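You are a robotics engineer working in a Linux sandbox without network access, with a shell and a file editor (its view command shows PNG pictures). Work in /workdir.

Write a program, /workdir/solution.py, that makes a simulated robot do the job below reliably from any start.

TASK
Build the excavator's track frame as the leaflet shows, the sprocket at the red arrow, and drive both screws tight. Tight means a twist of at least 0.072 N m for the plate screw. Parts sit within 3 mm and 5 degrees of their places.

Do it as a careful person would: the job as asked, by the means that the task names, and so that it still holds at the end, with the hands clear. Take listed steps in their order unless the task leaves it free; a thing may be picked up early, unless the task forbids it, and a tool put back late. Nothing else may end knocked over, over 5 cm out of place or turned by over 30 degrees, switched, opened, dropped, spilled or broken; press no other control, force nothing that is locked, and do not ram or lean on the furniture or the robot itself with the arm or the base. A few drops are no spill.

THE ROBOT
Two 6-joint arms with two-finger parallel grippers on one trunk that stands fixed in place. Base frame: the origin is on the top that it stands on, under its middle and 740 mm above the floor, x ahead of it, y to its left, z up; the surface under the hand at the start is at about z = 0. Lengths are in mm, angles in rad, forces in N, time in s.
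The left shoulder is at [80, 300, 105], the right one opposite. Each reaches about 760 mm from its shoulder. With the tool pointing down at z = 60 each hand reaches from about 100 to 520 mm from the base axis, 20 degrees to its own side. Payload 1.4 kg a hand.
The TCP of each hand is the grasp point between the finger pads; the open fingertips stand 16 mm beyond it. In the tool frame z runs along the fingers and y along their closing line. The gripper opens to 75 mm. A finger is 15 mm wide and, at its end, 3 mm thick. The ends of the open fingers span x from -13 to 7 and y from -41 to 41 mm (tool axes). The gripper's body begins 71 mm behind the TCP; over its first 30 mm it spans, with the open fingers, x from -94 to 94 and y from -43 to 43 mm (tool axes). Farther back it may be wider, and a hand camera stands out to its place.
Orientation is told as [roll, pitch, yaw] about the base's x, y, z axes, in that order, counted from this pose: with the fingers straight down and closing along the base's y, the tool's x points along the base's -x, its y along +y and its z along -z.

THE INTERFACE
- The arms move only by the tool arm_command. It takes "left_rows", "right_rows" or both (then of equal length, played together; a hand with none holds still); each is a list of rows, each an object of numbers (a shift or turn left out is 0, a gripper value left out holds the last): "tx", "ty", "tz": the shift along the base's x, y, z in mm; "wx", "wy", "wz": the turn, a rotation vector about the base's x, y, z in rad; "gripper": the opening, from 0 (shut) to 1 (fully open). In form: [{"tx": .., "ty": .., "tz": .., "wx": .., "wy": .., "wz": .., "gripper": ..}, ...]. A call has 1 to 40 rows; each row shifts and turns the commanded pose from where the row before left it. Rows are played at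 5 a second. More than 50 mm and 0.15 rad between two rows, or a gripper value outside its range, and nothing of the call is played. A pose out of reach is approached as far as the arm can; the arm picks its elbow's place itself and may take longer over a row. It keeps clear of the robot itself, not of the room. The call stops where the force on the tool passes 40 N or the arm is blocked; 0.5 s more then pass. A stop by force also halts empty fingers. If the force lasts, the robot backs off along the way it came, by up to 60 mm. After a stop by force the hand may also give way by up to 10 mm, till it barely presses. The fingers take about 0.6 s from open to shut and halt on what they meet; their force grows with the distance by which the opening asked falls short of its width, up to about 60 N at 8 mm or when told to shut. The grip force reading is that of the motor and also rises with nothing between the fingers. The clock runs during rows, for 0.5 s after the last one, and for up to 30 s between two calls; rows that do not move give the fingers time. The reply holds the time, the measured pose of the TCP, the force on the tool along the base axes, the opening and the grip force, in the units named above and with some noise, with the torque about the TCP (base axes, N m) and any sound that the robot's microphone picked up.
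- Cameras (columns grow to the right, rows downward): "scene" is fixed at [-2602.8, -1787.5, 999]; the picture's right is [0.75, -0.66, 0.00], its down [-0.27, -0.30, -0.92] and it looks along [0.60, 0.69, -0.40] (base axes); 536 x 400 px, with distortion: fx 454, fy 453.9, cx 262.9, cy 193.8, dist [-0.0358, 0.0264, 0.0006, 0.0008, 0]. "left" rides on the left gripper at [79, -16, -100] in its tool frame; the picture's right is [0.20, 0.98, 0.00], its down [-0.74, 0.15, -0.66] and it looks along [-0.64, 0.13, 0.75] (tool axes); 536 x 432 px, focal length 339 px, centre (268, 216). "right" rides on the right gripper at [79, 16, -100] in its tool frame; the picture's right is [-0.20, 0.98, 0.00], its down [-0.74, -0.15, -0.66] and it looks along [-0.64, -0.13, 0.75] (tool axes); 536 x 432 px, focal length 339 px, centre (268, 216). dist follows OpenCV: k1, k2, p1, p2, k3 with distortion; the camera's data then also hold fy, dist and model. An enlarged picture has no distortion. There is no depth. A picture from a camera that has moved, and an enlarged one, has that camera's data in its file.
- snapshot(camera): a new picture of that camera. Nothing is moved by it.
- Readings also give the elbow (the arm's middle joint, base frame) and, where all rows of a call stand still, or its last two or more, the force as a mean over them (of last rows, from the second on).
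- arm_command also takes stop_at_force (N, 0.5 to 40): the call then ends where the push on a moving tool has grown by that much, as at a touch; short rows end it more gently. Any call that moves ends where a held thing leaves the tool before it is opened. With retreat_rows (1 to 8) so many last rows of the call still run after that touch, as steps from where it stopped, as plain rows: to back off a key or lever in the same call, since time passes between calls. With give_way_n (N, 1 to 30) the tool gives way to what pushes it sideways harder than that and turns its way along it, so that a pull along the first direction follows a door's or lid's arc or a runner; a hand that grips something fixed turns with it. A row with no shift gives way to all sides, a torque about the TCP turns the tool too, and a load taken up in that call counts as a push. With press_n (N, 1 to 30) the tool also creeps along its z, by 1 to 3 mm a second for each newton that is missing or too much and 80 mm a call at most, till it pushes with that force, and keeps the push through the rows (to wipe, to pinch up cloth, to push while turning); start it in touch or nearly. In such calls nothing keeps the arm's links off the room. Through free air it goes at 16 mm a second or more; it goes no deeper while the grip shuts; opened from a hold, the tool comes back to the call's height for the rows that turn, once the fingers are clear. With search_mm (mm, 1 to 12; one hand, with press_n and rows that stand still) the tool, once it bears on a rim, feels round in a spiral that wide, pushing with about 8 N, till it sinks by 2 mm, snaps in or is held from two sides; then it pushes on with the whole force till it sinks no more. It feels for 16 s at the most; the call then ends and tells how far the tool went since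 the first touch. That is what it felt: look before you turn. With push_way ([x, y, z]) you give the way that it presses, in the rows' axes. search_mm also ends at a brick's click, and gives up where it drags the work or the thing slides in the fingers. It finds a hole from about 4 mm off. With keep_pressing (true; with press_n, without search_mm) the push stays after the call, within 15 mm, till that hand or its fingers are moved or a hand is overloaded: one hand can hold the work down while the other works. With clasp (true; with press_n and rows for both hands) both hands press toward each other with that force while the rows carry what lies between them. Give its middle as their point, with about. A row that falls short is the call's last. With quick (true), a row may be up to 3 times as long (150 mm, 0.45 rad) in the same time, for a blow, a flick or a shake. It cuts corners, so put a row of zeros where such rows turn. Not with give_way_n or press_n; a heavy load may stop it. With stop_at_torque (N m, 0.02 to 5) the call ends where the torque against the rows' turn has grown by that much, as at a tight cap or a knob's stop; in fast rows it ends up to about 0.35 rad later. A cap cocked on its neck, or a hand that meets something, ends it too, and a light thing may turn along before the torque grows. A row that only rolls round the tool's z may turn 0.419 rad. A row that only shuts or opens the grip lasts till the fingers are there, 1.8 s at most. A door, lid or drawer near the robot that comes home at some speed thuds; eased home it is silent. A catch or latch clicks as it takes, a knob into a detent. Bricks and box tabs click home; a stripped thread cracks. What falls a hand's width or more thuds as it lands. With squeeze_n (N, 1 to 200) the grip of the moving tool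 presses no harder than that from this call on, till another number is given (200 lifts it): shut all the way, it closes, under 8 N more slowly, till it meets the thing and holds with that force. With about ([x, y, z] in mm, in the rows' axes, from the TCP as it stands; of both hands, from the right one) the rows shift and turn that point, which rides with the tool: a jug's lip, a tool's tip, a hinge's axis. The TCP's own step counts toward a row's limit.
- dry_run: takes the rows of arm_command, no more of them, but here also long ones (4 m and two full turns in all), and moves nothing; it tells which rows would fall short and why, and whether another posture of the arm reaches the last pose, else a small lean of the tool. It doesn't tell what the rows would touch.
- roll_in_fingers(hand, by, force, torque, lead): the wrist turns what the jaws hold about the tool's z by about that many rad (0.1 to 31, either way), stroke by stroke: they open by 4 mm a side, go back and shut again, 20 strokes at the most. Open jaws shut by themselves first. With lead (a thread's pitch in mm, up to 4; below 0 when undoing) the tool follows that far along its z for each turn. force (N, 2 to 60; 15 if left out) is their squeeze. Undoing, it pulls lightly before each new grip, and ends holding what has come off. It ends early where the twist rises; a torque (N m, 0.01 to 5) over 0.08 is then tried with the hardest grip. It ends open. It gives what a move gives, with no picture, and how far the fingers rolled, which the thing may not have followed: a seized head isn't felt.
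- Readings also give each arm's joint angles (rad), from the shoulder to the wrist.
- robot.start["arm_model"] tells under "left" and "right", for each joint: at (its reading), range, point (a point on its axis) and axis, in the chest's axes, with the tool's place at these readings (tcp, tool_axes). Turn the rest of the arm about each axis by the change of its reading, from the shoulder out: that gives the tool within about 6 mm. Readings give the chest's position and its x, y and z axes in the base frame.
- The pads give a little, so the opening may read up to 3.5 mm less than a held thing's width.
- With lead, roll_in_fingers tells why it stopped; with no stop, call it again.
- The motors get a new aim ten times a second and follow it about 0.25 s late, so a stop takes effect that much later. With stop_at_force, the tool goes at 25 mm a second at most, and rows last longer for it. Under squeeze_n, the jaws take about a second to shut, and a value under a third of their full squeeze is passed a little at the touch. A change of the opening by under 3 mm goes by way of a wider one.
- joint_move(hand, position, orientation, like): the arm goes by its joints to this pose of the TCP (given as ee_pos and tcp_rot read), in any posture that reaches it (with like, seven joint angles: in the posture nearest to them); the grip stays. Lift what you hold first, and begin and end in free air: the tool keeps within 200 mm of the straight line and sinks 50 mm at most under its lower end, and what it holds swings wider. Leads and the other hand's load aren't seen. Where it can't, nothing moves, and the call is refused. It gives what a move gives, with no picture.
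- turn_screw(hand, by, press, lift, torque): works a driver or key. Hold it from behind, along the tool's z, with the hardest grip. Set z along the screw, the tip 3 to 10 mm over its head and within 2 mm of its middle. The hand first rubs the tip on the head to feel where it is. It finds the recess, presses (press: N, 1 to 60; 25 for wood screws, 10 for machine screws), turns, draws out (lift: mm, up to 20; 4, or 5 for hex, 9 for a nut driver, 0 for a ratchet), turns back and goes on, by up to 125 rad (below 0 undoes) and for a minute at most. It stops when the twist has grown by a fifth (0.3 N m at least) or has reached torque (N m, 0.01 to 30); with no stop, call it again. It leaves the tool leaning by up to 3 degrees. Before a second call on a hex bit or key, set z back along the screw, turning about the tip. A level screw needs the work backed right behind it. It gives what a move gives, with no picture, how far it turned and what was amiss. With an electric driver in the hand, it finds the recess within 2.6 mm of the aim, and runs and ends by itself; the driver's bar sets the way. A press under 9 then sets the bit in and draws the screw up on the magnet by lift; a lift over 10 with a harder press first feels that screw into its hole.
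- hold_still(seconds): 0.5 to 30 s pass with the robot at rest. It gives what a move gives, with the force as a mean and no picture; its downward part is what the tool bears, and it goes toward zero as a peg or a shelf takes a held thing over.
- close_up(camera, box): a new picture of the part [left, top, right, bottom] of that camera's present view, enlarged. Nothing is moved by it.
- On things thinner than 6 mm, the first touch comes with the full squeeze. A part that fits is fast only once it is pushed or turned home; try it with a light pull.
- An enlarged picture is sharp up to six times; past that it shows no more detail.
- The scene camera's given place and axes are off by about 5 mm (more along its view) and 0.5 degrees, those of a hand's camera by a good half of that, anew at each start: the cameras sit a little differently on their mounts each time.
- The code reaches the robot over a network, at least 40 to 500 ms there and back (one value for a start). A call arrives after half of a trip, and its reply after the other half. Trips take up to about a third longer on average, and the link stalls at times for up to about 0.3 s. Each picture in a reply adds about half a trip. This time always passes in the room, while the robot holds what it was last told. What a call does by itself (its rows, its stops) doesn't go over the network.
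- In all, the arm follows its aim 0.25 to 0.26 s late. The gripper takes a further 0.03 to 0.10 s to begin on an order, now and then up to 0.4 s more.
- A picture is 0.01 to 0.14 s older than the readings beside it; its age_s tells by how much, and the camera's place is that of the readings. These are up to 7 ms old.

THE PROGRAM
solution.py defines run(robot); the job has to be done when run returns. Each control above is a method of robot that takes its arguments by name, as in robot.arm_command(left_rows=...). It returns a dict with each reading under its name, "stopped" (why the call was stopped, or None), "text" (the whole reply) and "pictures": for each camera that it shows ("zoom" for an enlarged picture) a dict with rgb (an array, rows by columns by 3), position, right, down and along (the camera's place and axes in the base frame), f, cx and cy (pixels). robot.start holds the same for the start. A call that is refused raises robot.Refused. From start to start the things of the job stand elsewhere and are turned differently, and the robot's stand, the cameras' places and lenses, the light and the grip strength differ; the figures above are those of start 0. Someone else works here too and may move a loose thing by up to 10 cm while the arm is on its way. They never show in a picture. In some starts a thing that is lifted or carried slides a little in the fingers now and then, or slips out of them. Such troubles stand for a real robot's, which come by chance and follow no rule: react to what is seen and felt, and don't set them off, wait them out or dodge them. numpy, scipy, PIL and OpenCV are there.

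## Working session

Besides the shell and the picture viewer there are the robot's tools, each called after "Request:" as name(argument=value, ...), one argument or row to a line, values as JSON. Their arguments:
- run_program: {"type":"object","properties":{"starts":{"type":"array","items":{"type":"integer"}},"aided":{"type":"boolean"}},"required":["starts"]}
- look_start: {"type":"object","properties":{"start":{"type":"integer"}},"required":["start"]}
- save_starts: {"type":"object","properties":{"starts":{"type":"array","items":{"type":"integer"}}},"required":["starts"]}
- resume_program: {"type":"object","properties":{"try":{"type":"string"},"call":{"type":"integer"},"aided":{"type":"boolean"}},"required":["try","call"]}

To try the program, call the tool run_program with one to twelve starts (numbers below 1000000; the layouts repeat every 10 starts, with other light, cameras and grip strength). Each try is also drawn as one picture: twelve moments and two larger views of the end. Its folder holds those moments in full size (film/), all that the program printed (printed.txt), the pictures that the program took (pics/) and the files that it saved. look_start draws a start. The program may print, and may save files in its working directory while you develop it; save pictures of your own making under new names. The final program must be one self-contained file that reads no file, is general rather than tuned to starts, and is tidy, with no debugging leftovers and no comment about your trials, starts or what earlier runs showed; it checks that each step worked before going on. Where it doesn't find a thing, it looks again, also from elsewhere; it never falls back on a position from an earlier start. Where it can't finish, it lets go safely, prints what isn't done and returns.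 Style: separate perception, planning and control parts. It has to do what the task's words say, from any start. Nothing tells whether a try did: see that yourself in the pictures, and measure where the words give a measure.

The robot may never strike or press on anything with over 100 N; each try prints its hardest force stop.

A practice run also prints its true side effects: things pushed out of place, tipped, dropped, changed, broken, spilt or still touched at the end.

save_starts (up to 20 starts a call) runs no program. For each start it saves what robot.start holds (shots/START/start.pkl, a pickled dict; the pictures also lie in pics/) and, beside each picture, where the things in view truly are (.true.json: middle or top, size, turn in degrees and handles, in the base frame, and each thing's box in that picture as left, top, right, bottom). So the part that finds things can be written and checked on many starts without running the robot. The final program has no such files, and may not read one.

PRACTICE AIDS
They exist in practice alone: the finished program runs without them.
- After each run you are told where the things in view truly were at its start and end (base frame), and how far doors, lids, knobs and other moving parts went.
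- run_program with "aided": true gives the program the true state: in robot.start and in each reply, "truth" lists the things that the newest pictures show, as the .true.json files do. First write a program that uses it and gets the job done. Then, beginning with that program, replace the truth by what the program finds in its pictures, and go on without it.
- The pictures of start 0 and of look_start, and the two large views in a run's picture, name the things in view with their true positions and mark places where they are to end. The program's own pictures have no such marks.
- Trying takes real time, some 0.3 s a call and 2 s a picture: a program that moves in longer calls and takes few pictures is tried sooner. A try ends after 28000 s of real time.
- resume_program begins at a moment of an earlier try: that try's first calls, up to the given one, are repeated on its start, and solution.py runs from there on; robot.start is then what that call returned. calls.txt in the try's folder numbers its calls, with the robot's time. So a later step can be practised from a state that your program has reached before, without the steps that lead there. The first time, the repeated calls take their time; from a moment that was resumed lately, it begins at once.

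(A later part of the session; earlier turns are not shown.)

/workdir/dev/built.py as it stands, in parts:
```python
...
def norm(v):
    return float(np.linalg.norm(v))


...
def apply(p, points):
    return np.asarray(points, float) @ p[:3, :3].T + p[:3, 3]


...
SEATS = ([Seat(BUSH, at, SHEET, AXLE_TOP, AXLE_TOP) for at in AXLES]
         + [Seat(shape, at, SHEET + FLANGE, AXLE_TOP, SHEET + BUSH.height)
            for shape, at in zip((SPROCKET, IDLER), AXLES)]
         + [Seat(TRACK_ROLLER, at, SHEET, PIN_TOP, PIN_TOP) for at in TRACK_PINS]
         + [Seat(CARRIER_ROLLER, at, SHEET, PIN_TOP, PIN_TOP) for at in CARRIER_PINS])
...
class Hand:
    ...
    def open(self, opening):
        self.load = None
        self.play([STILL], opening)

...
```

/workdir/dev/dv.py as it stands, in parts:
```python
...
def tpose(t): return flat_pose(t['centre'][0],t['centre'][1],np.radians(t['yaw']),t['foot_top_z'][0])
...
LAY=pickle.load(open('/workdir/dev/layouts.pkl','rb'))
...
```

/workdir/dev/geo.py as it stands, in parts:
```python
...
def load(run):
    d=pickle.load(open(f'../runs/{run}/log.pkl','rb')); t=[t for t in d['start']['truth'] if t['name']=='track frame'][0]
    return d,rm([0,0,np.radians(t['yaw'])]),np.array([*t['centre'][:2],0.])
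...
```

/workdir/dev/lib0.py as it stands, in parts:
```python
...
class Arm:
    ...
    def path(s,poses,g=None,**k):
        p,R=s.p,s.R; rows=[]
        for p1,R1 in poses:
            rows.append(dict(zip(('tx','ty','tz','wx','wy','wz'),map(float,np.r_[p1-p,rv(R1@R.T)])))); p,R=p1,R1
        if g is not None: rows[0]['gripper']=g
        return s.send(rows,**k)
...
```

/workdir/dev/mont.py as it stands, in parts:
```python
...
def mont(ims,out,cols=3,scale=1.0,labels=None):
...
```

Request:
run_program(
  starts=[63,64,65,66,67,68,69,70,71,72,73,74],
  aided=false,
)

```text
start 63: the program ran to its end; ended at 1554 s after 1600 calls; force stops 0; side effects: none; picture: runs/054_start63/film.png
truly, at the start (base frame, mm): track frame middle [165.0, -121.0, 18.0], turned 178.0 degrees; axle bush middle [425.0, 212.0, 12.0], turned 149.0 degrees; idler wheel middle [245.0, -333.0, 10.0], turned -88.0 degrees; track roller middle [453.0, 110.0, 12.0], turned -39.0 degrees; side plate middle [443.0, -76.0, 16.0], turned -84.0 degrees; plate screw middle [482.0, -324.0, 20.0], turned -88.0 degrees; screw block middle [482.0, -304.0, 10.0], turned -88.0 degrees; electric cross screwdriver middle [506.0, -421.0, 159.0], turned -73.0 degrees; tool block middle [520.0, -461.0, 35.0], turned -73.0 degrees; cross screwdriver middle [532.0, -500.0, 101.0], turned -73.0 degrees; plate rest middle [443.0, -76.0, 7.0], turned -84.0 degrees; box of track bolts middle [700.0, 383.0, 29.0], turned -89.0 degrees; box of shims middle [708.0, 247.0, 25.0], turned -88.0 degrees; track frame leaflet middle [664.0, -97.0, 133.0], turned -86.0 degrees
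truly, at the end (base frame, mm): track frame middle [166.0, -121.0, 18.0], turned 178.0 degrees; axle bush middle [44.0, -115.0, 17.0], turned 144.0 degrees; track roller middle [144.0, -99.0, 17.0], turned -47.0 degrees; side plate middle [166.0, -121.0, 31.0], turned 178.0 degrees; plate screw middle [196.0, -132.0, 29.0], turned 143.0 degrees; electric cross screwdriver middle [506.0, -421.0, 159.0], turned -73.0 degrees; way bar (green end pushed in: it drives in; red: o middle [502.0, -423.0, 108.0], slid to 5.0 (shut -5.0, open 5.0); cross screwdriver middle [532.0, -500.0, 101.0], turned -73.0 degrees; electric cross screwdriver shaft middle [507.0, -421.0, 55.0], turned to -0.0 degrees (shut 0.0, open 360.0); tool block middle [520.0, -461.0, 35.0], turned -73.0 degrees; screw block middle [482.0, -304.0, 10.0], turned -88.0 degrees
truly, parts that move: way bar (green end pushed in: it drives in; red: o slides from -5 (shut) to 5 (open) mm: 5 at the start, 5 to 5 on the way, 5 at the end; electric cross screwdriver shaft turns from 0 (shut) to 360 (open) degrees: -0 at the start, -0 to -0 on the way, -0 at the end
Setback in fitting part 5 (track roller): the track roller isn't where it was seen
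The track frame is built and both screws are tight.

start 64: the program ran to its end; ended at 1532 s after 1524 calls; force stops 0; side effects: none; picture: runs/054_start64/film.png
truly, at the start (base frame, mm): track frame middle [286.0, -125.0, 18.0], turned -86.0 degrees; idler wheel middle [160.0, -406.0, 10.0], turned -133.0 degrees; track roller middle [502.0, 137.0, 12.0], turned 169.0 degrees; track roller middle [373.0, -136.0, 12.0], turned 15.0 degrees; side plate middle [445.0, -31.0, 16.0], turned -89.0 degrees; plate screw middle [502.0, -187.0, 8.0], turned -64.0 degrees; plate screw middle [370.0, -253.0, 8.0], turned 21.0 degrees; screw block middle [430.0, -295.0, 10.0], turned -90.0 degrees; way bar (green end pushed in: it drives in; red: o middle [422.0, -425.0, 108.0], slid to 5.0 (shut -5.0, open 5.0); electric cross screwdriver middle [427.0, -427.0, 159.0], turned -109.0 degrees; electric cross screwdriver shaft middle [427.0, -427.0, 55.0], turned to -0.0 degrees (shut 0.0, open 360.0); tool block middle [414.0, -467.0, 35.0], turned -109.0 degrees; cross screwdriver middle [401.0, -506.0, 101.0], turned -109.0 degrees; box of track bolts middle [700.0, 383.0, 29.0], turned -89.0 degrees; box of shims middle [708.0, 247.0, 25.0], turned -88.0 degrees; track frame leaflet middle [647.0, -58.0, 133.0], turned -88.0 degrees
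truly, at the end (base frame, mm): track frame middle [289.0, -122.0, 18.0], turned -85.0 degrees; idler wheel middle [296.0, -244.0, 18.0], turned -133.0 degrees; track roller middle [273.0, -193.0, 17.0], turned 88.0 degrees; carrier roller middle [304.0, -51.0, 17.0], turned -9.0 degrees; side plate middle [289.0, -122.0, 31.0], turned -85.0 degrees; plate screw middle [296.0, -92.0, 29.0], turned 13.0 degrees; electric cross screwdriver middle [427.0, -427.0, 159.0], turned -109.0 degrees; cross screwdriver middle [401.0, -506.0, 101.0], turned -109.0 degrees; way bar (green end pushed in: it drives in; red: o middle [422.0, -425.0, 108.0], slid to 5.0 (shut -5.0, open 5.0); electric cross screwdriver shaft middle [427.0, -427.0, 55.0], turned to -0.0 degrees (shut 0.0, open 360.0); tool block middle [414.0, -467.0, 35.0], turned -109.0 degrees; screw block middle [430.0, -295.0, 10.0], turned -90.0 degrees
truly, parts that move: way bar (green end pushed in: it drives in; red: o slides from -5 (shut) to 5 (open) mm: 5 at the start, 5 to 5 on the way, 5 at the end; electric cross screwdriver shaft turns from 0 (shut) to 360 (open) degrees: -0 at the start, -0 to -0 on the way, -0 at the end
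Setback in fitting part 8 (track roller): the track roller isn't where it was seen
The track frame is built and both screws are tight.

start 65: the program ran to its end; ended at 2144 s after 2422 calls; force stops 0; side effects: none; picture: runs/054_start65/film.png
truly, at the start (base frame, mm): track frame middle [35.0, -124.0, 18.0], turned 175.0 degrees; side plate middle [265.0, -63.0, 16.0], turned -93.0 degrees; plate screw middle [348.0, -279.0, 8.0], turned 124.0 degrees; track frame leaflet middle [499.0, -153.0, 133.0], turned -96.0 degrees; screw block middle [280.0, -295.0, 10.0], turned -90.0 degrees; box of shims middle [558.0, 247.0, 25.0], turned -88.0 degrees; box of track bolts middle [550.0, 383.0, 29.0], turned -89.0 degrees; electric cross screwdriver middle [207.0, -445.0, 159.0], turned -65.0 degrees; tool block middle [225.0, -482.0, 35.0], turned -65.0 degrees; cross screwdriver middle [243.0, -520.0, 101.0], turned -65.0 degrees
truly, at the end (base frame, mm): track frame middle [31.0, -125.0, 18.0], turned 175.0 degrees; axle bush middle [-90.0, -113.0, 17.0], turned 49.0 degrees; axle bush middle [153.0, -134.0, 17.0], turned -50.0 degrees; idler wheel middle [-90.0, -114.0, 18.0], turned -120.0 degrees; carrier roller middle [99.0, -152.0, 17.0], turned -63.0 degrees; carrier roller middle [-40.0, -141.0, 17.0], turned -48.0 degrees; side plate middle [31.0, -125.0, 31.0], turned 175.0 degrees; plate screw middle [-6.0, -132.0, 29.0], turned 98.0 degrees; plate screw middle [60.0, -138.0, 29.0], turned -122.0 degrees; electric cross screwdriver middle [207.0, -445.0, 159.0], turned -65.0 degrees; cross screwdriver middle [243.0, -520.0, 101.0], turned -65.0 degrees; tool block middle [225.0, -482.0, 35.0], turned -65.0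 degrees; screw block middle [280.0, -295.0, 10.0], turned -90.0 degrees; box of track bolts middle [550.0, 383.0, 29.0], turned -89.0 degrees
truly, parts that move: way bar (green end pushed in: it drives in; red: o slides from -5 (shut) to 5 (open) mm: 5 at the start, 5 to 5 on the way, 5 at the end
The track frame is built and both screws are tight.

start 66: the program ran to its end; ended at 1863 s after 1758 calls; force stops 0; side effects: none; picture: runs/054_start66/film.png
truly, at the start (base frame, mm): track frame middle [218.0, -154.0, 18.0], turned 162.0 degrees; axle bush middle [442.0, 271.0, 12.0], turned 84.0 degrees; idler wheel middle [404.0, -470.0, 10.0], turned -37.0 degrees; side plate middle [409.0, -37.0, 16.0], turned -93.0 degrees; plate screw middle [430.0, -268.0, 20.0], turned -98.0 degrees; screw block middle [428.0, -288.0, 10.0], turned -98.0 degrees; way bar (green end pushed in: it drives in; red: o middle [549.0, -359.0, 108.0], slid to 5.0 (shut -5.0, open 5.0); electric cross screwdriver middle [553.0, -360.0, 159.0], turned -108.0 degrees; electric cross screwdriver shaft middle [554.0, -360.0, 55.0], turned to -0.0 degrees (shut 0.0, open 360.0); cross screwdriver middle [529.0, -440.0, 101.0], turned -108.0 degrees; tool block middle [541.0, -400.0, 35.0], turned -108.0 degrees; box of shims middle [708.0, 297.0, 25.0], turned -88.0 degrees; box of track bolts middle [700.0, 433.0, 29.0], turned -89.0 degrees; track frame leaflet middle [662.0, -30.0, 133.0], turned -88.0 degrees
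truly, at the end (base frame, mm): track frame middle [216.0, -155.0, 18.0], turned 162.0 degrees; axle bush middle [101.0, -115.0, 17.0], turned 69.0 degrees; drive sprocket middle [333.0, -191.0, 18.0], turned -53.0 degrees; idler wheel middle [101.0, -114.0, 18.0], turned -175.0 degrees; track roller middle [201.0, -128.0, 17.0], turned -54.0 degrees; track roller middle [157.0, -113.0, 17.0], turned -104.0 degrees; side plate middle [216.0, -155.0, 31.0], turned 162.0 degrees; plate screw middle [242.0, -174.0, 29.0], turned 83.0 degrees; cross screwdriver middle [529.0, -440.0, 101.0], turned -108.0 degrees; electric cross screwdriver middle [553.0, -360.0, 159.0], turned -108.0 degrees; screw block middle [428.0, -288.0, 10.0], turned -98.0 degrees; tool block middle [541.0, -400.0, 35.0], turned -108.0 degrees
truly, parts that move: way bar (green end pushed in: it drives in; red: o slides from -5 (shut) to 5 (open) mm: 5 at the start, 5 to 5 on the way, 5 at the end; electric cross screwdriver shaft turns from 0 (shut) to 360 (open) degrees: -0 at the start, -0 to -0 on the way, -0 at the end
Setback in fitting part 2 (axle bush): the axle bush isn't where it was seen
The track frame is built and both screws are tight.

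start 67: the program ran to its end; ended at 1553 s after 1548 calls; force stops 0; side effects: none; picture: runs/054_start67/film.png
truly, at the start (base frame, mm): track frame middle [287.0, -234.0, 18.0], turned -104.0 degrees; idler wheel middle [140.0, -491.0, 10.0], turned -134.0 degrees; carrier roller middle [374.0, -203.0, 12.0], turned 67.0 degrees; side plate middle [427.0, -185.0, 16.0], turned -90.0 degrees; plate screw middle [482.0, -304.0, 8.0], turned 100.0 degrees; plate screw middle [502.0, -330.0, 8.0], turned -45.0 degrees; screw block middle [430.0, -395.0, 10.0], turned -90.0 degrees; plate rest middle [427.0, -185.0, 7.0], turned -90.0 degrees; track frame leaflet middle [668.0, -263.0, 133.0], turned -92.0 degrees; electric cross screwdriver middle [498.0, -555.0, 159.0], turned -112.0 degrees; box of track bolts middle [700.0, 283.0, 29.0], turned -89.0 degrees; tool block middle [483.0, -595.0, 35.0], turned -112.0 degrees; cross screwdriver middle [467.0, -633.0, 101.0], turned -112.0 degrees; box of shims middle [708.0, 147.0, 25.0], turned -88.0 degrees
truly, at the end (base frame, mm): track frame middle [292.0, -234.0, 18.0], turned -103.0 degrees; idler wheel middle [261.0, -352.0, 18.0], turned -157.0 degrees; carrier roller middle [328.0, -170.0, 17.0], turned 56.0 degrees; side plate middle [292.0, -234.0, 31.0], turned -103.0 degrees; plate screw middle [309.0, -207.0, 29.0], turned 21.0 degrees; electric cross screwdriver middle [498.0, -555.0, 159.0], turned -112.0 degrees; way bar (green end pushed in: it drives in; red: o middle [493.0, -554.0, 108.0], slid to 5.0 (shut -5.0, open 5.0); screw block middle [430.0, -395.0, 10.0], turned -90.0 degrees; cross screwdriver middle [467.0, -633.0, 101.0], turned -112.0 degrees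; electric cross screwdriver shaft middle [498.0, -555.0, 55.0], turned to -0.0 degrees (shut 0.0, open 360.0); tool block middle [483.0, -595.0, 35.0], turned -112.0 degrees; plate rest middle [427.0, -185.0, 7.0], turned -90.0 degrees
truly, parts that move: way bar (green end pushed in: it drives in; red: o slides from -5 (shut) to 5 (open) mm: 5 at the start, 5 to 5 on the way, 5 at the end; electric cross screwdriver shaft turns from 0 (shut) to 360 (open) degrees: -0 at the start, -0 to -0 on the way, -0 at the end
Setback in fitting part 8 (track roller): the track roller isn't where it was seen
The track frame is built and both screws are tight.

start 68: the program ran to its end; ended at 1309 s after 1297 calls; force stops 0; side effects: none; picture: runs/054_start68/film.png
truly, at the start (base frame, mm): track frame middle [327.0, -184.0, 18.0], turned 134.0 degrees; idler wheel middle [224.0, -236.0, 10.0], turned -29.0 degrees; track roller middle [577.0, -385.0, 12.0], turned -164.0 degrees; track roller middle [522.0, -367.0, 12.0], turned 62.0 degrees; side plate middle [338.0, -10.0, 16.0], turned -45.0 degrees; plate screw middle [395.0, -164.0, 8.0], turned 152.0 degrees; plate screw middle [472.0, -248.0, 8.0], turned 40.0 degrees; box of shims middle [326.0, 393.0, 25.0], turned -43.0 degrees; screw block middle [513.0, -187.0, 10.0], turned -45.0 degrees; box of track bolts middle [225.0, 483.0, 29.0], turned -44.0 degrees; way bar (green end pushed in: it drives in; red: o middle [649.0, -253.0, 108.0], slid to 5.0 (shut -5.0, open 5.0); electric cross screwdriver middle [652.0, -250.0, 159.0], turned -46.0 degrees; electric cross screwdriver shaft middle [653.0, -249.0, 55.0], turned to -0.0 degrees (shut 0.0, open 360.0); tool block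 middle [682.0, -279.0, 35.0], turned -46.0 degrees; cross screwdriver middle [711.0, -309.0, 101.0], turned -46.0 degrees; track frame leaflet middle [510.0, 48.0, 133.0], turned -51.0 degrees
truly, at the end (base frame, mm): track frame middle [324.0, -186.0, 18.0], turned 134.0 degrees; drive sprocket middle [410.0, -272.0, 18.0], turned 112.0 degrees; side plate middle [324.0, -186.0, 31.0], turned 134.0 degrees; plate screw middle [338.0, -215.0, 29.0], turned 118.0 degrees; box of track bolts middle [225.0, 483.0, 29.0], turned -44.0 degrees; box of shims middle [326.0, 393.0, 25.0], turned -43.0 degrees
truly, parts that move: way bar (green end pushed in: it drives in; red: o slides from -5 (shut) to 5 (open) mm: 5 at the start, 5 to 5 on the way, 5 at the end; electric cross screwdriver shaft turns from 0 (shut) to 360 (open) degrees: -0 at the start, -0 to -0 on the way, -0 at the end
The track frame is built and both screws are tight.

start 69: the program ran to its end; ended at 2694 s after 4603 calls; force stops 0; side effects: none; picture: runs/054_start69/film.png
truly, at the start (base frame, mm): track frame middle [272.0, -118.0, 18.0], turned 125.0 degrees; drive sprocket middle [117.0, 23.0, 10.0], turned 7.0 degrees; idler wheel middle [240.0, -368.0, 10.0], turned 5.0 degrees; track roller middle [381.0, -311.0, 12.0], turned 87.0 degrees; carrier roller middle [526.0, -351.0, 12.0], turned -80.0 degrees; side plate middle [371.0, 8.0, 16.0], turned -47.0 degrees; plate screw middle [539.0, -103.0, 8.0], turned 75.0 degrees; box of shims middle [326.0, 393.0, 25.0], turned -43.0 degrees; screw block middle [513.0, -187.0, 10.0], turned -45.0 degrees; way bar (green end pushed in: it drives in; red: o middle [645.0, -298.0, 108.0], slid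 to 5.0 (shut -5.0, open 5.0); electric cross screwdriver middle [646.0, -293.0, 159.0], turned -15.0 degrees; box of track bolts middle [225.0, 483.0, 29.0], turned -44.0 degrees; electric cross screwdriver shaft middle [646.0, -293.0, 55.0], turned to -0.0 degrees (shut 0.0, open 360.0); tool block middle [687.0, -303.0, 35.0], turned -15.0 degrees; track frame leaflet middle [524.0, 92.0, 133.0], turned -43.0 degrees; cross screwdriver middle [727.0, -314.0, 101.0], turned -15.0 degrees
truly, at the end (base frame, mm): track frame middle [271.0, -118.0, 18.0], turned 125.0 degrees; axle bush middle [203.0, -16.0, 17.0], turned -29.0 degrees; drive sprocket middle [342.0, -216.0, 18.0], turned -58.0 degrees; idler wheel middle [203.0, -16.0, 18.0], turned 134.0 degrees; track roller middle [275.0, -87.0, 17.0], turned -149.0 degrees; track roller middle [327.0, -162.0, 17.0], turned 147.0 degrees; track roller middle [301.0, -124.0, 17.0], turned -58.0 degrees; side plate middle [271.0, -118.0, 31.0], turned 125.0 degrees; plate screw middle [280.0, -148.0, 29.0], turned 108.0 degrees; box of track bolts middle [225.0, 483.0, 29.0], turned -44.0 degrees; box of shims middle [326.0, 393.0, 25.0], turned -43.0 degrees
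truly, parts that move: way bar (green end pushed in: it drives in; red: o slides from -5 (shut) to 5 (open) mm: 5 at the start, 5 to 5 on the way, 5 at the end; electric cross screwdriver shaft turns from 0 (shut) to 360 (open) degrees: -0 at the start, -0 to -0 on the way, -0 at the end
Setback in fitting part 8 (track roller): the track roller isn't where it was seen
Setback in fitting part 8 (track roller): no track roller is to be seen
Setback in fitting part 8 (track roller): the right arm is held back
Setback in fitting part 8 (track roller): the right arm is held back
The track frame is built and both screws are tight.

start 70: the program ran to its end; ended at 2388 s after 2048 calls; force stops 0; side effects: none; picture: runs/054_start70/film.png
truly, at the start (base frame, mm): track frame middle [248.0, -177.0, 18.0], turned -95.0 degrees; idler wheel middle [312.0, -535.0, 10.0], turned -172.0 degrees; side plate middle [435.0, -186.0, 16.0], turned -93.0 degrees; plate screw middle [510.0, -309.0, 8.0], turned 112.0 degrees; plate screw middle [495.0, -361.0, 8.0], turned 136.0 degrees; screw block middle [430.0, -395.0, 10.0], turned -90.0 degrees; plate rest middle [435.0, -186.0, 7.0], turned -93.0 degrees; track frame leaflet middle [638.0, -263.0, 133.0], turned -92.0 degrees; electric cross screwdriver middle [470.0, -529.0, 159.0], turned -93.0 degrees; tool block middle [468.0, -571.0, 35.0], turned -93.0 degrees; box of track bolts middle [700.0, 283.0, 29.0], turned -89.0 degrees; cross screwdriver middle [466.0, -612.0, 101.0], turned -93.0 degrees; box of shims middle [708.0, 147.0, 25.0], turned -88.0 degrees
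truly, at the end (base frame, mm): track frame middle [247.0, -174.0, 18.0], turned -92.0 degrees; drive sprocket middle [249.0, -52.0, 18.0], turned 3.0 degrees; idler wheel middle [240.0, -296.0, 18.0], turned 147.0 degrees; track roller middle [228.0, -104.0, 17.0], turned 8.0 degrees; track roller middle [226.0, -151.0, 17.0], turned -104.0 degrees; carrier roller middle [270.0, -105.0, 17.0], turned 15.0 degrees; side plate middle [247.0, -174.0, 31.0], turned -92.0 degrees; plate screw middle [258.0, -145.0, 29.0], turned -106.0 degrees; electric cross screwdriver middle [470.0, -529.0, 159.0], turned -93.0 degrees; way bar (green end pushed in: it drives in; red: o middle [465.0, -529.0, 108.0], slid to 5.0 (shut -5.0, open 5.0); cross screwdriver middle [466.0, -612.0, 101.0], turned -93.0 degrees; electric cross screwdriver shaft middle [470.0, -529.0, 55.0], turned to -0.0 degrees (shut 0.0, open 360.0); screw block middle [430.0, -395.0, 10.0], turned -90.0 degrees; tool block middle [468.0, -571.0, 35.0], turned -93.0 degrees; plate rest middle [435.0, -186.0, 7.0], turned -93.0 degrees
truly, parts that move: way bar (green end pushed in: it drives in; red: o slides from -5 (shut) to 5 (open) mm: 5 at the start, 5 to 5 on the way, 5 at the end; electric cross screwdriver shaft turns from 0 (shut) to 360 (open) degrees: -0 at the start, -0 to -0 on the way, -0 at the end
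Setback in fitting part 6 (track roller): the right arm stopped: stopped in row 1 (right hand): the held thing left the tool; the commanded pose is now the measured one
Setback in fitting part 6 (track roller): the right arm stopped: stopped in row 9 (right hand): the held thing left the tool; the commanded pose is now the measured one
Setback in fitting part 8 (track roller): the right arm stopped: stopped in row 9 (right hand): the held thing left the tool; the commanded pose is now the measured one
The track frame is built and both screws are tight.

start 71: the program ran to its end; ended at 1547 s after 1388 calls; force stops 0; side effects: none; picture: runs/054_start71/film.png
truly, at the start (base frame, mm): track frame middle [286.0, -166.0, 18.0], turned -48.0 degrees; idler wheel middle [367.0, -391.0, 10.0], turned 122.0 degrees; track roller middle [502.0, -364.0, 12.0], turned -162.0 degrees; side plate middle [393.0, -31.0, 16.0], turned -55.0 degrees; plate screw middle [545.0, -101.0, 8.0], turned -57.0 degrees; plate screw middle [465.0, -228.0, 8.0], turned 77.0 degrees; box of shims middle [326.0, 393.0, 25.0], turned -43.0 degrees; screw block middle [513.0, -187.0, 10.0], turned -45.0 degrees; box of track bolts middle [225.0, 483.0, 29.0], turned -44.0 degrees; way bar (green end pushed in: it drives in; red: o middle [637.0, -254.0, 108.0], slid to 5.0 (shut -5.0, open 5.0); electric cross screwdriver middle [640.0, -250.0, 159.0], turned -28.0 degrees; electric cross screwdriver shaft middle [640.0, -249.0, 55.0], turned to -0.0 degrees (shut 0.0, open 360.0); tool block middle [677.0, -268.0, 35.0], turned -28.0 degrees; cross screwdriver middle [714.0, -287.0, 101.0], turned -28.0 degrees; track frame leaflet middle [571.0, 96.0,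 133.0], turned -44.0 degrees
truly, at the end (base frame, mm): track frame middle [286.0, -164.0, 18.0], turned -49.0 degrees; idler wheel middle [365.0, -258.0, 18.0], turned 101.0 degrees; side plate middle [287.0, -165.0, 31.0], turned -49.0 degrees; plate screw middle [274.0, -135.0, 29.0], turned 68.0 degrees; box of track bolts middle [225.0, 483.0, 29.0], turned -44.0 degrees; box of shims middle [326.0, 393.0, 25.0], turned -43.0 degrees
truly, parts that move: way bar (green end pushed in: it drives in; red: o slides from -5 (shut) to 5 (open) mm: 5 at the start, 5 to 5 on the way, 5 at the end; electric cross screwdriver shaft turns from 0 (shut) to 360 (open) degrees: -0 at the start, -0 to -0 on the way, -0 at the end
The track frame is built and both screws are tight.

start 72: the program ran to its end; ended at 1872 s after 1345 calls; force stops 0; side effects: none; picture: runs/054_start72/film.png
truly, at the start (base frame, mm): track frame middle [301.0, -142.0, 18.0], turned 141.0 degrees; idler wheel middle [571.0, -475.0, 10.0], turned 10.0 degrees; track roller middle [374.0, -396.0, 12.0], turned -57.0 degrees; side plate middle [355.0, -63.0, 16.0], turned -45.0 degrees; plate screw middle [449.0, -193.0, 8.0], turned 60.0 degrees; box of shims middle [326.0, 393.0, 25.0], turned -43.0 degrees; screw block middle [513.0, -187.0, 10.0], turned -45.0 degrees; box of track bolts middle [225.0, 483.0, 29.0], turned -44.0 degrees; way bar (green end pushed in: it drives in; red: o middle [628.0, -284.0, 108.0], slid to 5.0 (shut -5.0, open 5.0); electric cross screwdriver middle [629.0, -280.0, 159.0], turned -19.0 degrees; electric cross screwdriver shaft middle [629.0, -279.0, 55.0], turned to -0.0 degrees (shut 0.0, open 360.0); tool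 block middle [669.0, -292.0, 35.0], turned -19.0 degrees; cross screwdriver middle [708.0, -306.0, 101.0], turned -19.0 degrees; track frame leaflet middle [610.0, 49.0, 133.0], turned -45.0 degrees
truly, at the end (base frame, mm): track frame middle [302.0, -140.0, 18.0], turned 140.0 degrees; drive sprocket middle [397.0, -216.0, 18.0], turned 48.0 degrees; side plate middle [301.0, -140.0, 31.0], turned 140.0 degrees; plate screw middle [318.0, -167.0, 29.0], turned 4.0 degrees; box of track bolts middle [225.0, 483.0, 29.0], turned -44.0 degrees; box of shims middle [326.0, 393.0, 25.0], turned -43.0 degrees
truly, parts that move: way bar (green end pushed in: it drives in; red: o slides from -5 (shut) to 5 (open) mm: 5 at the start, 5 to 5 on the way, 5 at the end; electric cross screwdriver shaft turns from 0 (shut) to 360 (open) degrees: -0 at the start, -0 to -0 on the way, -0 at the end
The track frame is built and both screws are tight.

start 73: the program ran to its end; ended at 2264 s after 1796 calls; force stops 0; side effects: none; picture: runs/054_start73/film.png
truly, at the start (base frame, mm): track frame middle [165.0, -121.0, 18.0], turned 178.0 degrees; axle bush middle [425.0, 212.0, 12.0], turned 149.0 degrees; idler wheel middle [245.0, -333.0, 10.0], turned -88.0 degrees; track roller middle [343.0, 252.0, 12.0], turned 120.0 degrees; track roller middle [453.0, 110.0, 12.0], turned -39.0 degrees; side plate middle [443.0, -76.0, 16.0], turned -84.0 degrees; plate screw middle [482.0, -324.0, 20.0], turned -88.0 degrees; screw block middle [482.0, -304.0, 10.0], turned -88.0 degrees; electric cross screwdriver middle [506.0, -421.0, 159.0], turned -73.0 degrees; tool block middle [520.0, -461.0, 35.0], turned -73.0 degrees; cross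 screwdriver middle [532.0, -500.0, 101.0], turned -73.0 degrees; box of track bolts middle [700.0, 383.0, 29.0], turned -89.0 degrees; box of shims middle [708.0, 247.0, 25.0], turned -88.0 degrees; track frame leaflet middle [664.0, -97.0, 133.0], turned -86.0 degrees
truly, at the end (base frame, mm): track frame middle [166.0, -118.0, 18.0], turned 177.0 degrees; axle bush middle [288.0, -122.0, 17.0], turned 113.0 degrees; drive sprocket middle [288.0, -122.0, 18.0], turned 113.0 degrees; idler wheel middle [44.0, -111.0, 18.0], turned -88.0 degrees; track roller middle [145.0, -96.0, 17.0], turned -33.0 degrees; track roller middle [236.0, -101.0, 17.0], turned -176.0 degrees; carrier roller middle [235.0, -143.0, 17.0], turned 27.0 degrees; side plate middle [166.0, -118.0, 31.0], turned 177.0 degrees; plate screw middle [196.0, -130.0, 29.0], turned 146.0 degrees; electric cross screwdriver middle [506.0, -421.0, 159.0], turned -73.0 degrees; way bar (green end pushed in: it drives in; red: o middle [502.0, -423.0, 108.0], slid to 5.0 (shut -5.0, open 5.0); cross screwdriver middle [532.0, -500.0, 101.0], turned -73.0 degrees; electric cross screwdriver shaft middle [507.0, -421.0, 55.0], turned to -0.0 degrees (shut 0.0, open 360.0); tool block middle [520.0, -461.0, 35.0], turned -73.0 degrees; screw block middle [482.0, -304.0, 10.0], turned -88.0 degrees
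truly, parts that move: way bar (green end pushed in: it drives in; red: o slides from -5 (shut) to 5 (open) mm: 5 at the start, 5 to 5 on the way, 5 at the end; electric cross screwdriver shaft turns from 0 (shut) to 360 (open) degrees: -0 at the start, -0 to -0 on the way, -0 at the end
Setback in fitting part 2 (axle bush): the right arm stopped: stopped in row 7 (right hand): the held thing left the tool; the commanded pose is now the measured one
Setback in fitting part 10 (carrier roller): the right arm stopped: stopped in row 13 (right hand): the held thing left the tool; the commanded pose is now the measured one
The track frame is built and both screws are tight.

start 74: the program ran to its end; ended at 1674 s after 1555 calls; force stops 0; side effects: none; picture: runs/054_start74/film.png
truly, at the start (base frame, mm): track frame middle [286.0, -125.0, 18.0], turned -86.0 degrees; drive sprocket middle [257.0, 117.0, 10.0], turned -105.0 degrees; idler wheel middle [160.0, -406.0, 10.0], turned -133.0 degrees; track roller middle [502.0, 137.0, 12.0], turned 169.0 degrees; track roller middle [373.0, -136.0, 12.0], turned 15.0 degrees; track roller middle [273.0, -329.0, 12.0], turned -69.0 degrees; side plate middle [445.0, -31.0, 16.0], turned -89.0 degrees; plate screw middle [502.0, -187.0, 8.0], turned -64.0 degrees; plate screw middle [370.0, -253.0, 8.0], turned 21.0 degrees; screw block middle [430.0, -295.0, 10.0], turned -90.0 degrees; way bar (green end pushed in: it drives in; red: o middle [422.0, -425.0, 108.0], slid to 5.0 (shut -5.0, open 5.0); electric cross screwdriver middle [427.0, -427.0, 159.0], turned -109.0 degrees; electric cross screwdriver shaft middle [427.0, -427.0, 55.0], turned to -0.0 degrees (shut 0.0, open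 360.0); tool block middle [414.0, -467.0, 35.0], turned -109.0 degrees; cross screwdriver middle [401.0, -506.0, 101.0], turned -109.0 degrees; box of track bolts middle [700.0, 383.0, 29.0], turned -89.0 degrees
truly, at the end (base frame, mm): track frame middle [290.0, -121.0, 18.0], turned -86.0 degrees; idler wheel middle [296.0, -244.0, 18.0], turned -134.0 degrees; track roller middle [273.0, -192.0, 17.0], turned 136.0 degrees; carrier roller middle [306.0, -50.0, 17.0], turned -55.0 degrees; side plate middle [290.0, -121.0, 31.0], turned -86.0 degrees; plate screw middle [298.0, -91.0, 29.0], turned 15.0 degrees; electric cross screwdriver middle [427.0, -427.0, 159.0], turned -109.0 degrees; cross screwdriver middle [401.0, -506.0, 101.0], turned -109.0 degrees; way bar (green end pushed in: it drives in; red: o middle [422.0, -425.0, 108.0], slid to 5.0 (shut -5.0, open 5.0); electric cross screwdriver shaft middle [427.0, -427.0, 55.0], turned to -0.0 degrees (shut 0.0, open 360.0); tool block middle [414.0, -467.0, 35.0], turned -109.0 degrees; screw block middle [430.0, -295.0, 10.0], turned -90.0 degrees
truly, parts that move: way bar (green end pushed in: it drives in; red: o slides from -5 (shut) to 5 (open) mm: 5 at the start, 5 to 5 on the way, 5 at the end; electric cross screwdriver shaft turns from 0 (shut) to 360 (open) degrees: -0 at the start, -0 to -0 on the way, -0 at the end
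The track frame is built and both screws are tight.
```

```bash
cd /workdir/runs; ls 054_start63 054_start63/film; ls 054_start63/pics | wc -l; ls 054_start63/pics | tail -8; tail -5 054_start63/calls.txt | cut -c1-300; cat 054_start63/printed.txt | tail -5
```

```text
054_start63:
calls.txt
film
film.png
pics
printed.txt
solution.py

054_start63/film:
00_0s.png
01_55s.png
02_105s.png
03_164s.png
04_253s.png
05_390s.png
06_544s.png
07_706s.png
08_870s.png
09_1074s.png
10_1323s.png
11_1554s.png
548
969_right.json
969_right.png
972_right.json
972_right.png
973_right.json
973_right.png
995_right.json
995_right.png
1596 1544.7 s arm_command
1597 1545.8 s hold_still
1598 1546.9 s hold_still
1599 1547.0 s dry_run
1600 1553.6 s arm_command
Setback in fitting part 5 (track roller): the track roller isn't where it was seen
The track frame is built and both screws are tight.
```

View /workdir/runs/054_start69/film.png

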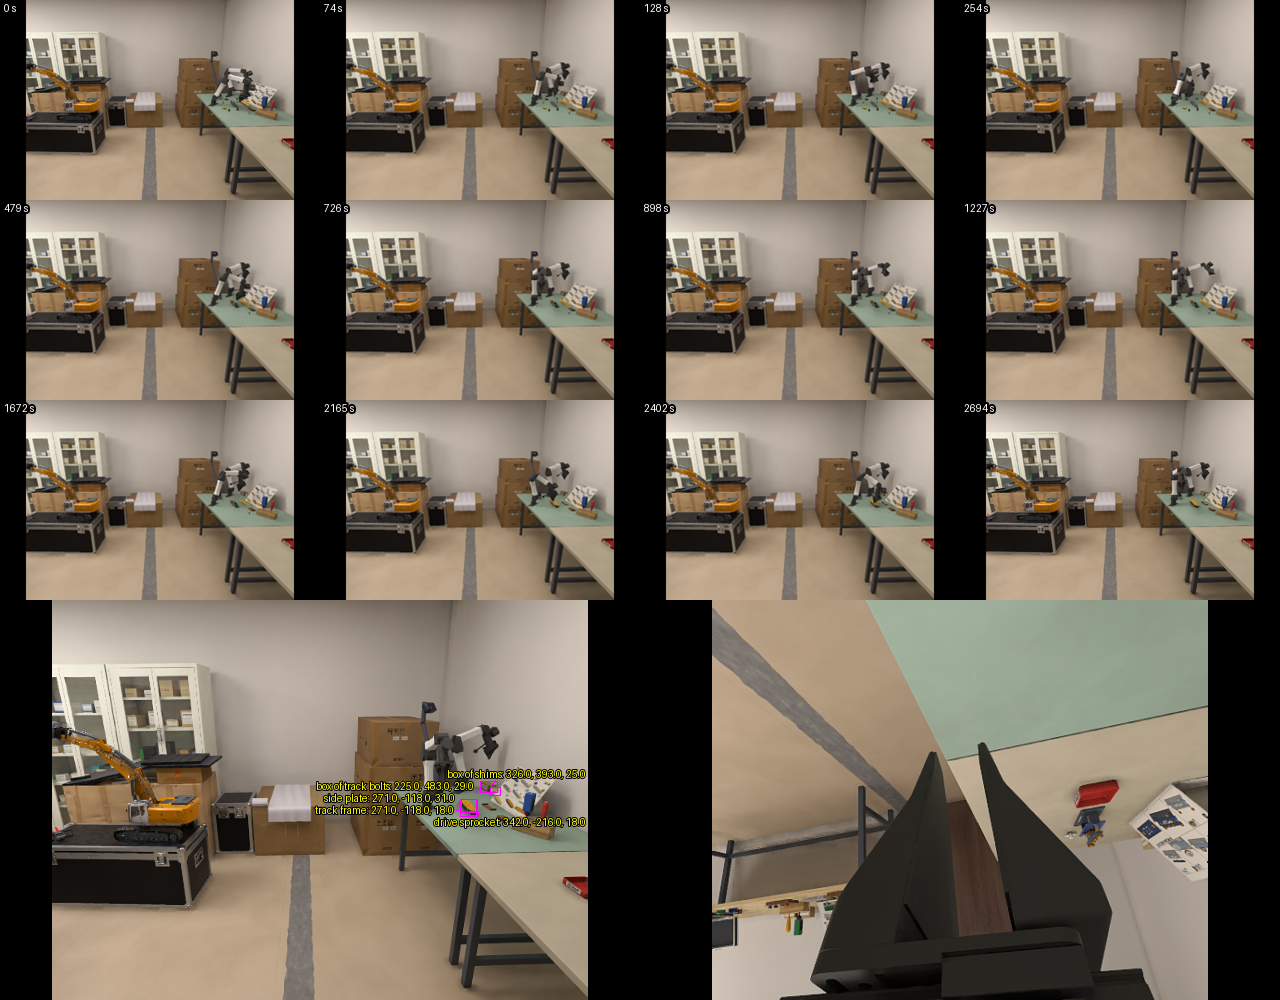

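```bash
cd /workdir/dev; cat ../runs/054_start63/pics/995_right.json; cat mont.py; cat > t_end.py <<'EOF'
import sys,glob,json,os,re,cv2,numpy as np
from mont import mont
pre=sys.argv[1]; starts=sys.argv[2].split(',')
A=[];LA=[];B=[];LB=[]
for n in starts:
    P=sorted(glob.glob(f'/workdir/runs/{pre}_start{n}/pics/*.png'),key=lambda p:int(os.path.basename(p).split('_')[0]))
    P=[(p,json.load(open(p[:-3]+'json'))) for p in P if os.path.exists(p[:-3]+'json')]
    key=lambda j,*ks: next(j[k] for k in ks if k in j)
    zoom=[(p,j) for p,j in P if key(j,'f','fx','focal')>600]
    def target(j):
        e=np.array(j['position']); a=np.array(j['along']); W=np.array([268,216.])-(j['cx'],j['cy'])
        r=a+np.array(j['right'])*W[0]/j['f']+np.array(j['down'])*W[1]/j['f']; return e+r*(35-e[2])/r[2]
    last=zoom[-1]; other=next(z for z in zoom[::-1] if np.linalg.norm(target(z[1])-target(last[1]))>40)
    for p,j in (last,other): B.append(cv2.imread(p)[...,::-1][66:366,118:418].copy()); LB.append(f'{n} {os.path.basename(p)[:4]}')
mont(B,'/tmp/a.png',6,0.7,LB)
EOF
python t_end.py 054 63,64,65,66,67,68,69,70,71,72,73,74
```

```text
{"position": [93.2, -101.1, 190.3], "right": [0.2674, 0.9628, -0.0375], "down": [0.7362, -0.1791, 0.6526], "along": [0.6217, -0.2021, -0.7567], "f": 339.4, "cx": 268.0, "cy": 216.0, "age_s": 0.023}import sys, pickle, numpy as np, cv2
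def mont(ims,out,cols=3,scale=1.0,labels=None):
    ims=[cv2.resize(i,None,fx=scale,fy=scale,interpolation=cv2.INTER_AREA) if scale!=1 else i.copy() for i in ims]
    h=max(i.shape[0] for i in ims); w=max(i.shape[1] for i in ims); rows=-(-len(ims)//cols)
    W=np.zeros((h*rows,w*min(cols,len(ims)),3),np.uint8)
    for k,i in enumerate(ims):
        if i.ndim==2: i=np.dstack([i]*3)
        i=np.ascontiguousarray(i)
        cv2.putText(i,str(labels[k] if labels else k),(3,14),0,0.45,(255,0,255),1)
        W[k//cols*h:k//cols*h+i.shape[0],k%cols*w:k%cols*w+i.shape[1]]=i
    cv2.imwrite(out,W[...,::-1])
```

View /tmp/a.png

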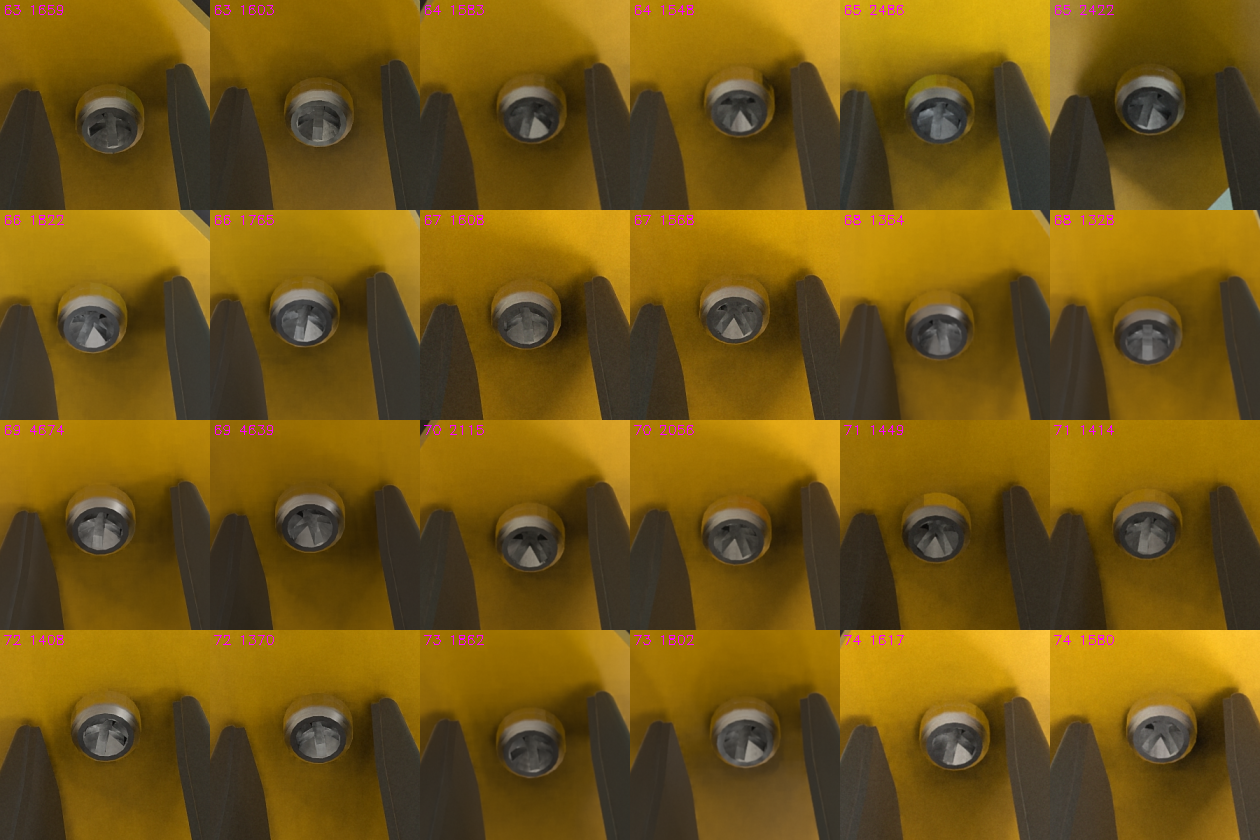

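```bash
cd /workdir/dev; cat > t_end2.py <<'EOF'
import sys,glob,json,os,re,cv2,numpy as np
from mont import mont
pre=sys.argv[1]; starts=sys.argv[2].split(',')
import pickle; LAY=pickle.load(open('layouts.pkl','rb'))
A=[];LA=[]
for n in starts:
    fr=next(t for t in LAY[int(n)%10] if t['name']=='track frame'); c=np.array(fr['centre'],float); y=np.radians(fr['yaw']); ax=np.array([np.cos(y),np.sin(y),0])
    P=sorted(glob.glob(f'/workdir/runs/{pre}_start{n}/pics/*.png'),key=lambda p:int(os.path.basename(p).split('_')[0]))
    P=[(p,json.load(open(p[:-3]+'json'))) for p in P if os.path.exists(p[:-3]+'json')]
    out=[]
    for p,j in P[::-1]:
        if abs(j['f']-339)>25 or 'scene' in p: continue
        e=np.array(j['position']); R=np.array([j['right'],j['down'],j['along']])
        if np.linalg.norm((e-c)[:2])>260 or e[2]>260: continue
        L=(np.array([c+ax*s for s in np.arange(-70,71,10)])-e)@R.T; px=(L[:,:2]/L[:,2:]*j['f']+(j['cx'],j['cy'])).astype(int)
        ok=(L[:,2]>0)&(px[:,0]>0)&(px[:,0]<536)&(px[:,1]>0)&(px[:,1]<432)
        if ok.sum()<8: continue
        im=cv2.imread(p)[...,::-1]; f=im.astype(int); yel=(f[...,0]>1.8*f[...,2]+10)&(f[...,1]>1.4*f[...,2])
        if yel[px[ok,1],px[ok,0]].mean()<0.1 and yel.mean()<0.12: out.append((p,im))
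        if len(out)==2: break
    for p,im in out[:1]: A.append(im); LA.append(f'{n} {os.path.basename(p)[:4]}')
mont(A,'/tmp/a.png',3,0.9,LA)
EOF
python t_end2.py 054 63,64,65,66,67,68,69,70,71,72,73,74
```

```text
(no output)
```

View /tmp/a.png

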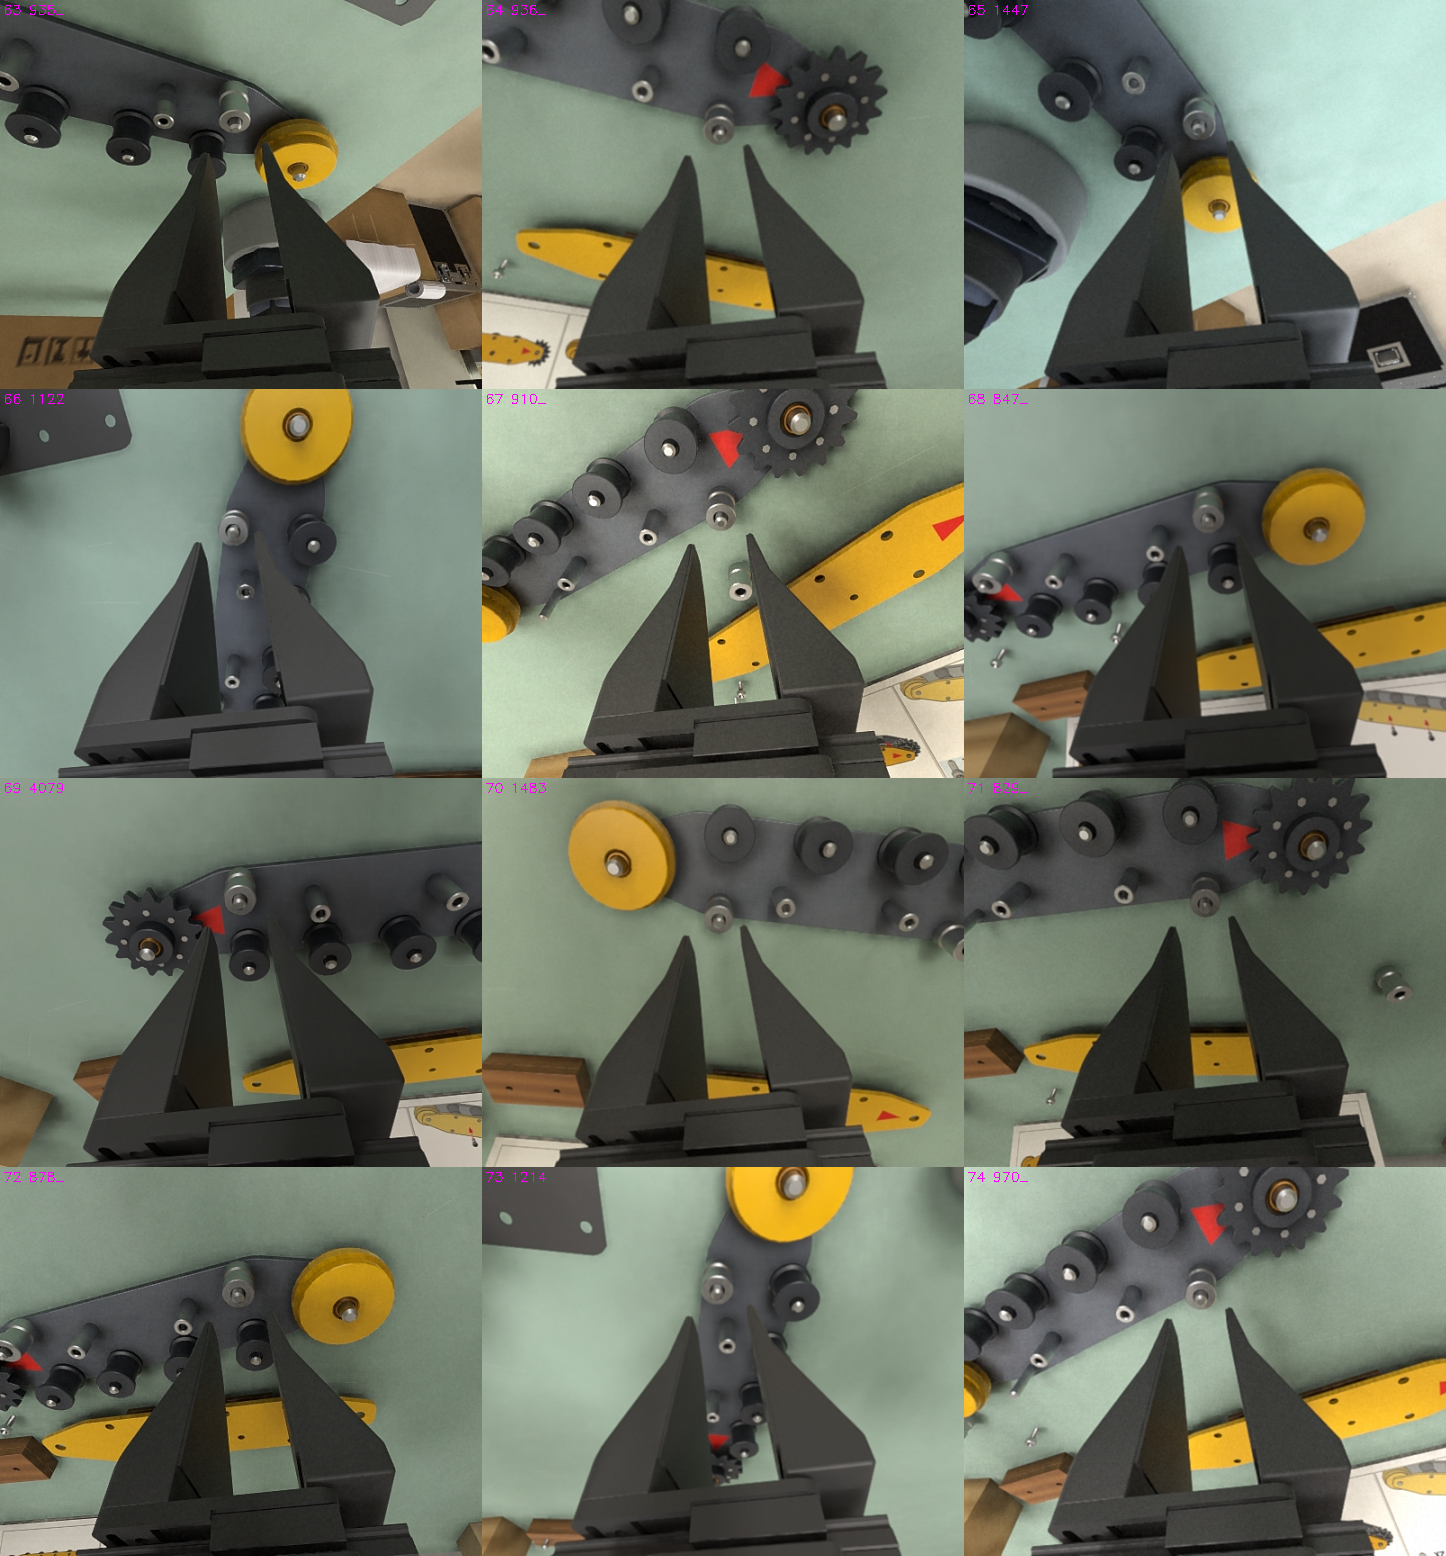

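```bash
cd /workdir/dev; cat > t_end3.py <<'EOF'
import sys,glob,json,os,re,cv2,numpy as np
from mont import mont
import built
pre=sys.argv[1]; starts=sys.argv[2].split(',')
import pickle; LAY=pickle.load(open('layouts.pkl','rb'))
A=[];LA=[]
def target(j,z):
    e=np.array(j['position']); a=np.array(j['along']); W=np.array([268,216.])-(j['cx'],j['cy'])
    r=a+np.array(j['right'])*W[0]/j['f']+np.array(j['down'])*W[1]/j['f']; return e+r*(z-e[2])/r[2]
from dv import tpose
for n in starts:
    T=tpose(next(t for t in LAY[int(n)%10] if t['name']=='track frame'))
    P=sorted(glob.glob(f'/workdir/runs/{pre}_start{n}/pics/*.png'),key=lambda p:int(os.path.basename(p).split('_')[0]))
    P=[(p,json.load(open(p[:-3]+'json'))) for p in P if os.path.exists(p[:-3]+'json')]
    Z=[(p,j) for p,j in P if j['f']>380 and 'scene' not in p and j['position'][2]<260]
    for seat in built.SEATS[2:]:
        s=built.apply(T,(*seat.at,18)); hit=None
        for p,j in Z[::-1]:
            if np.linalg.norm((target(j,18)-s)[:2])<24:
                im=cv2.imread(p)[...,::-1]; f=im.astype(int); yel=(f[...,0]>1.8*f[...,2]+10)&(f[...,1]>1.4*f[...,2])
                if yel.mean()<0.3 and j['f']<1500: hit=(p,im); break
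        A.append(hit[1][40:392,92:444] if hit else np.zeros((352,352,3),np.uint8)); LA.append(f'{n} {os.path.basename(hit[0])[:4] if hit else ""}')
mont(A,'/tmp/a.png',8,0.42,LA)
EOF
python t_end3.py 054 63,64,65,66,67,68,69,70,71,72,73,74
```

```text
(no output)
```

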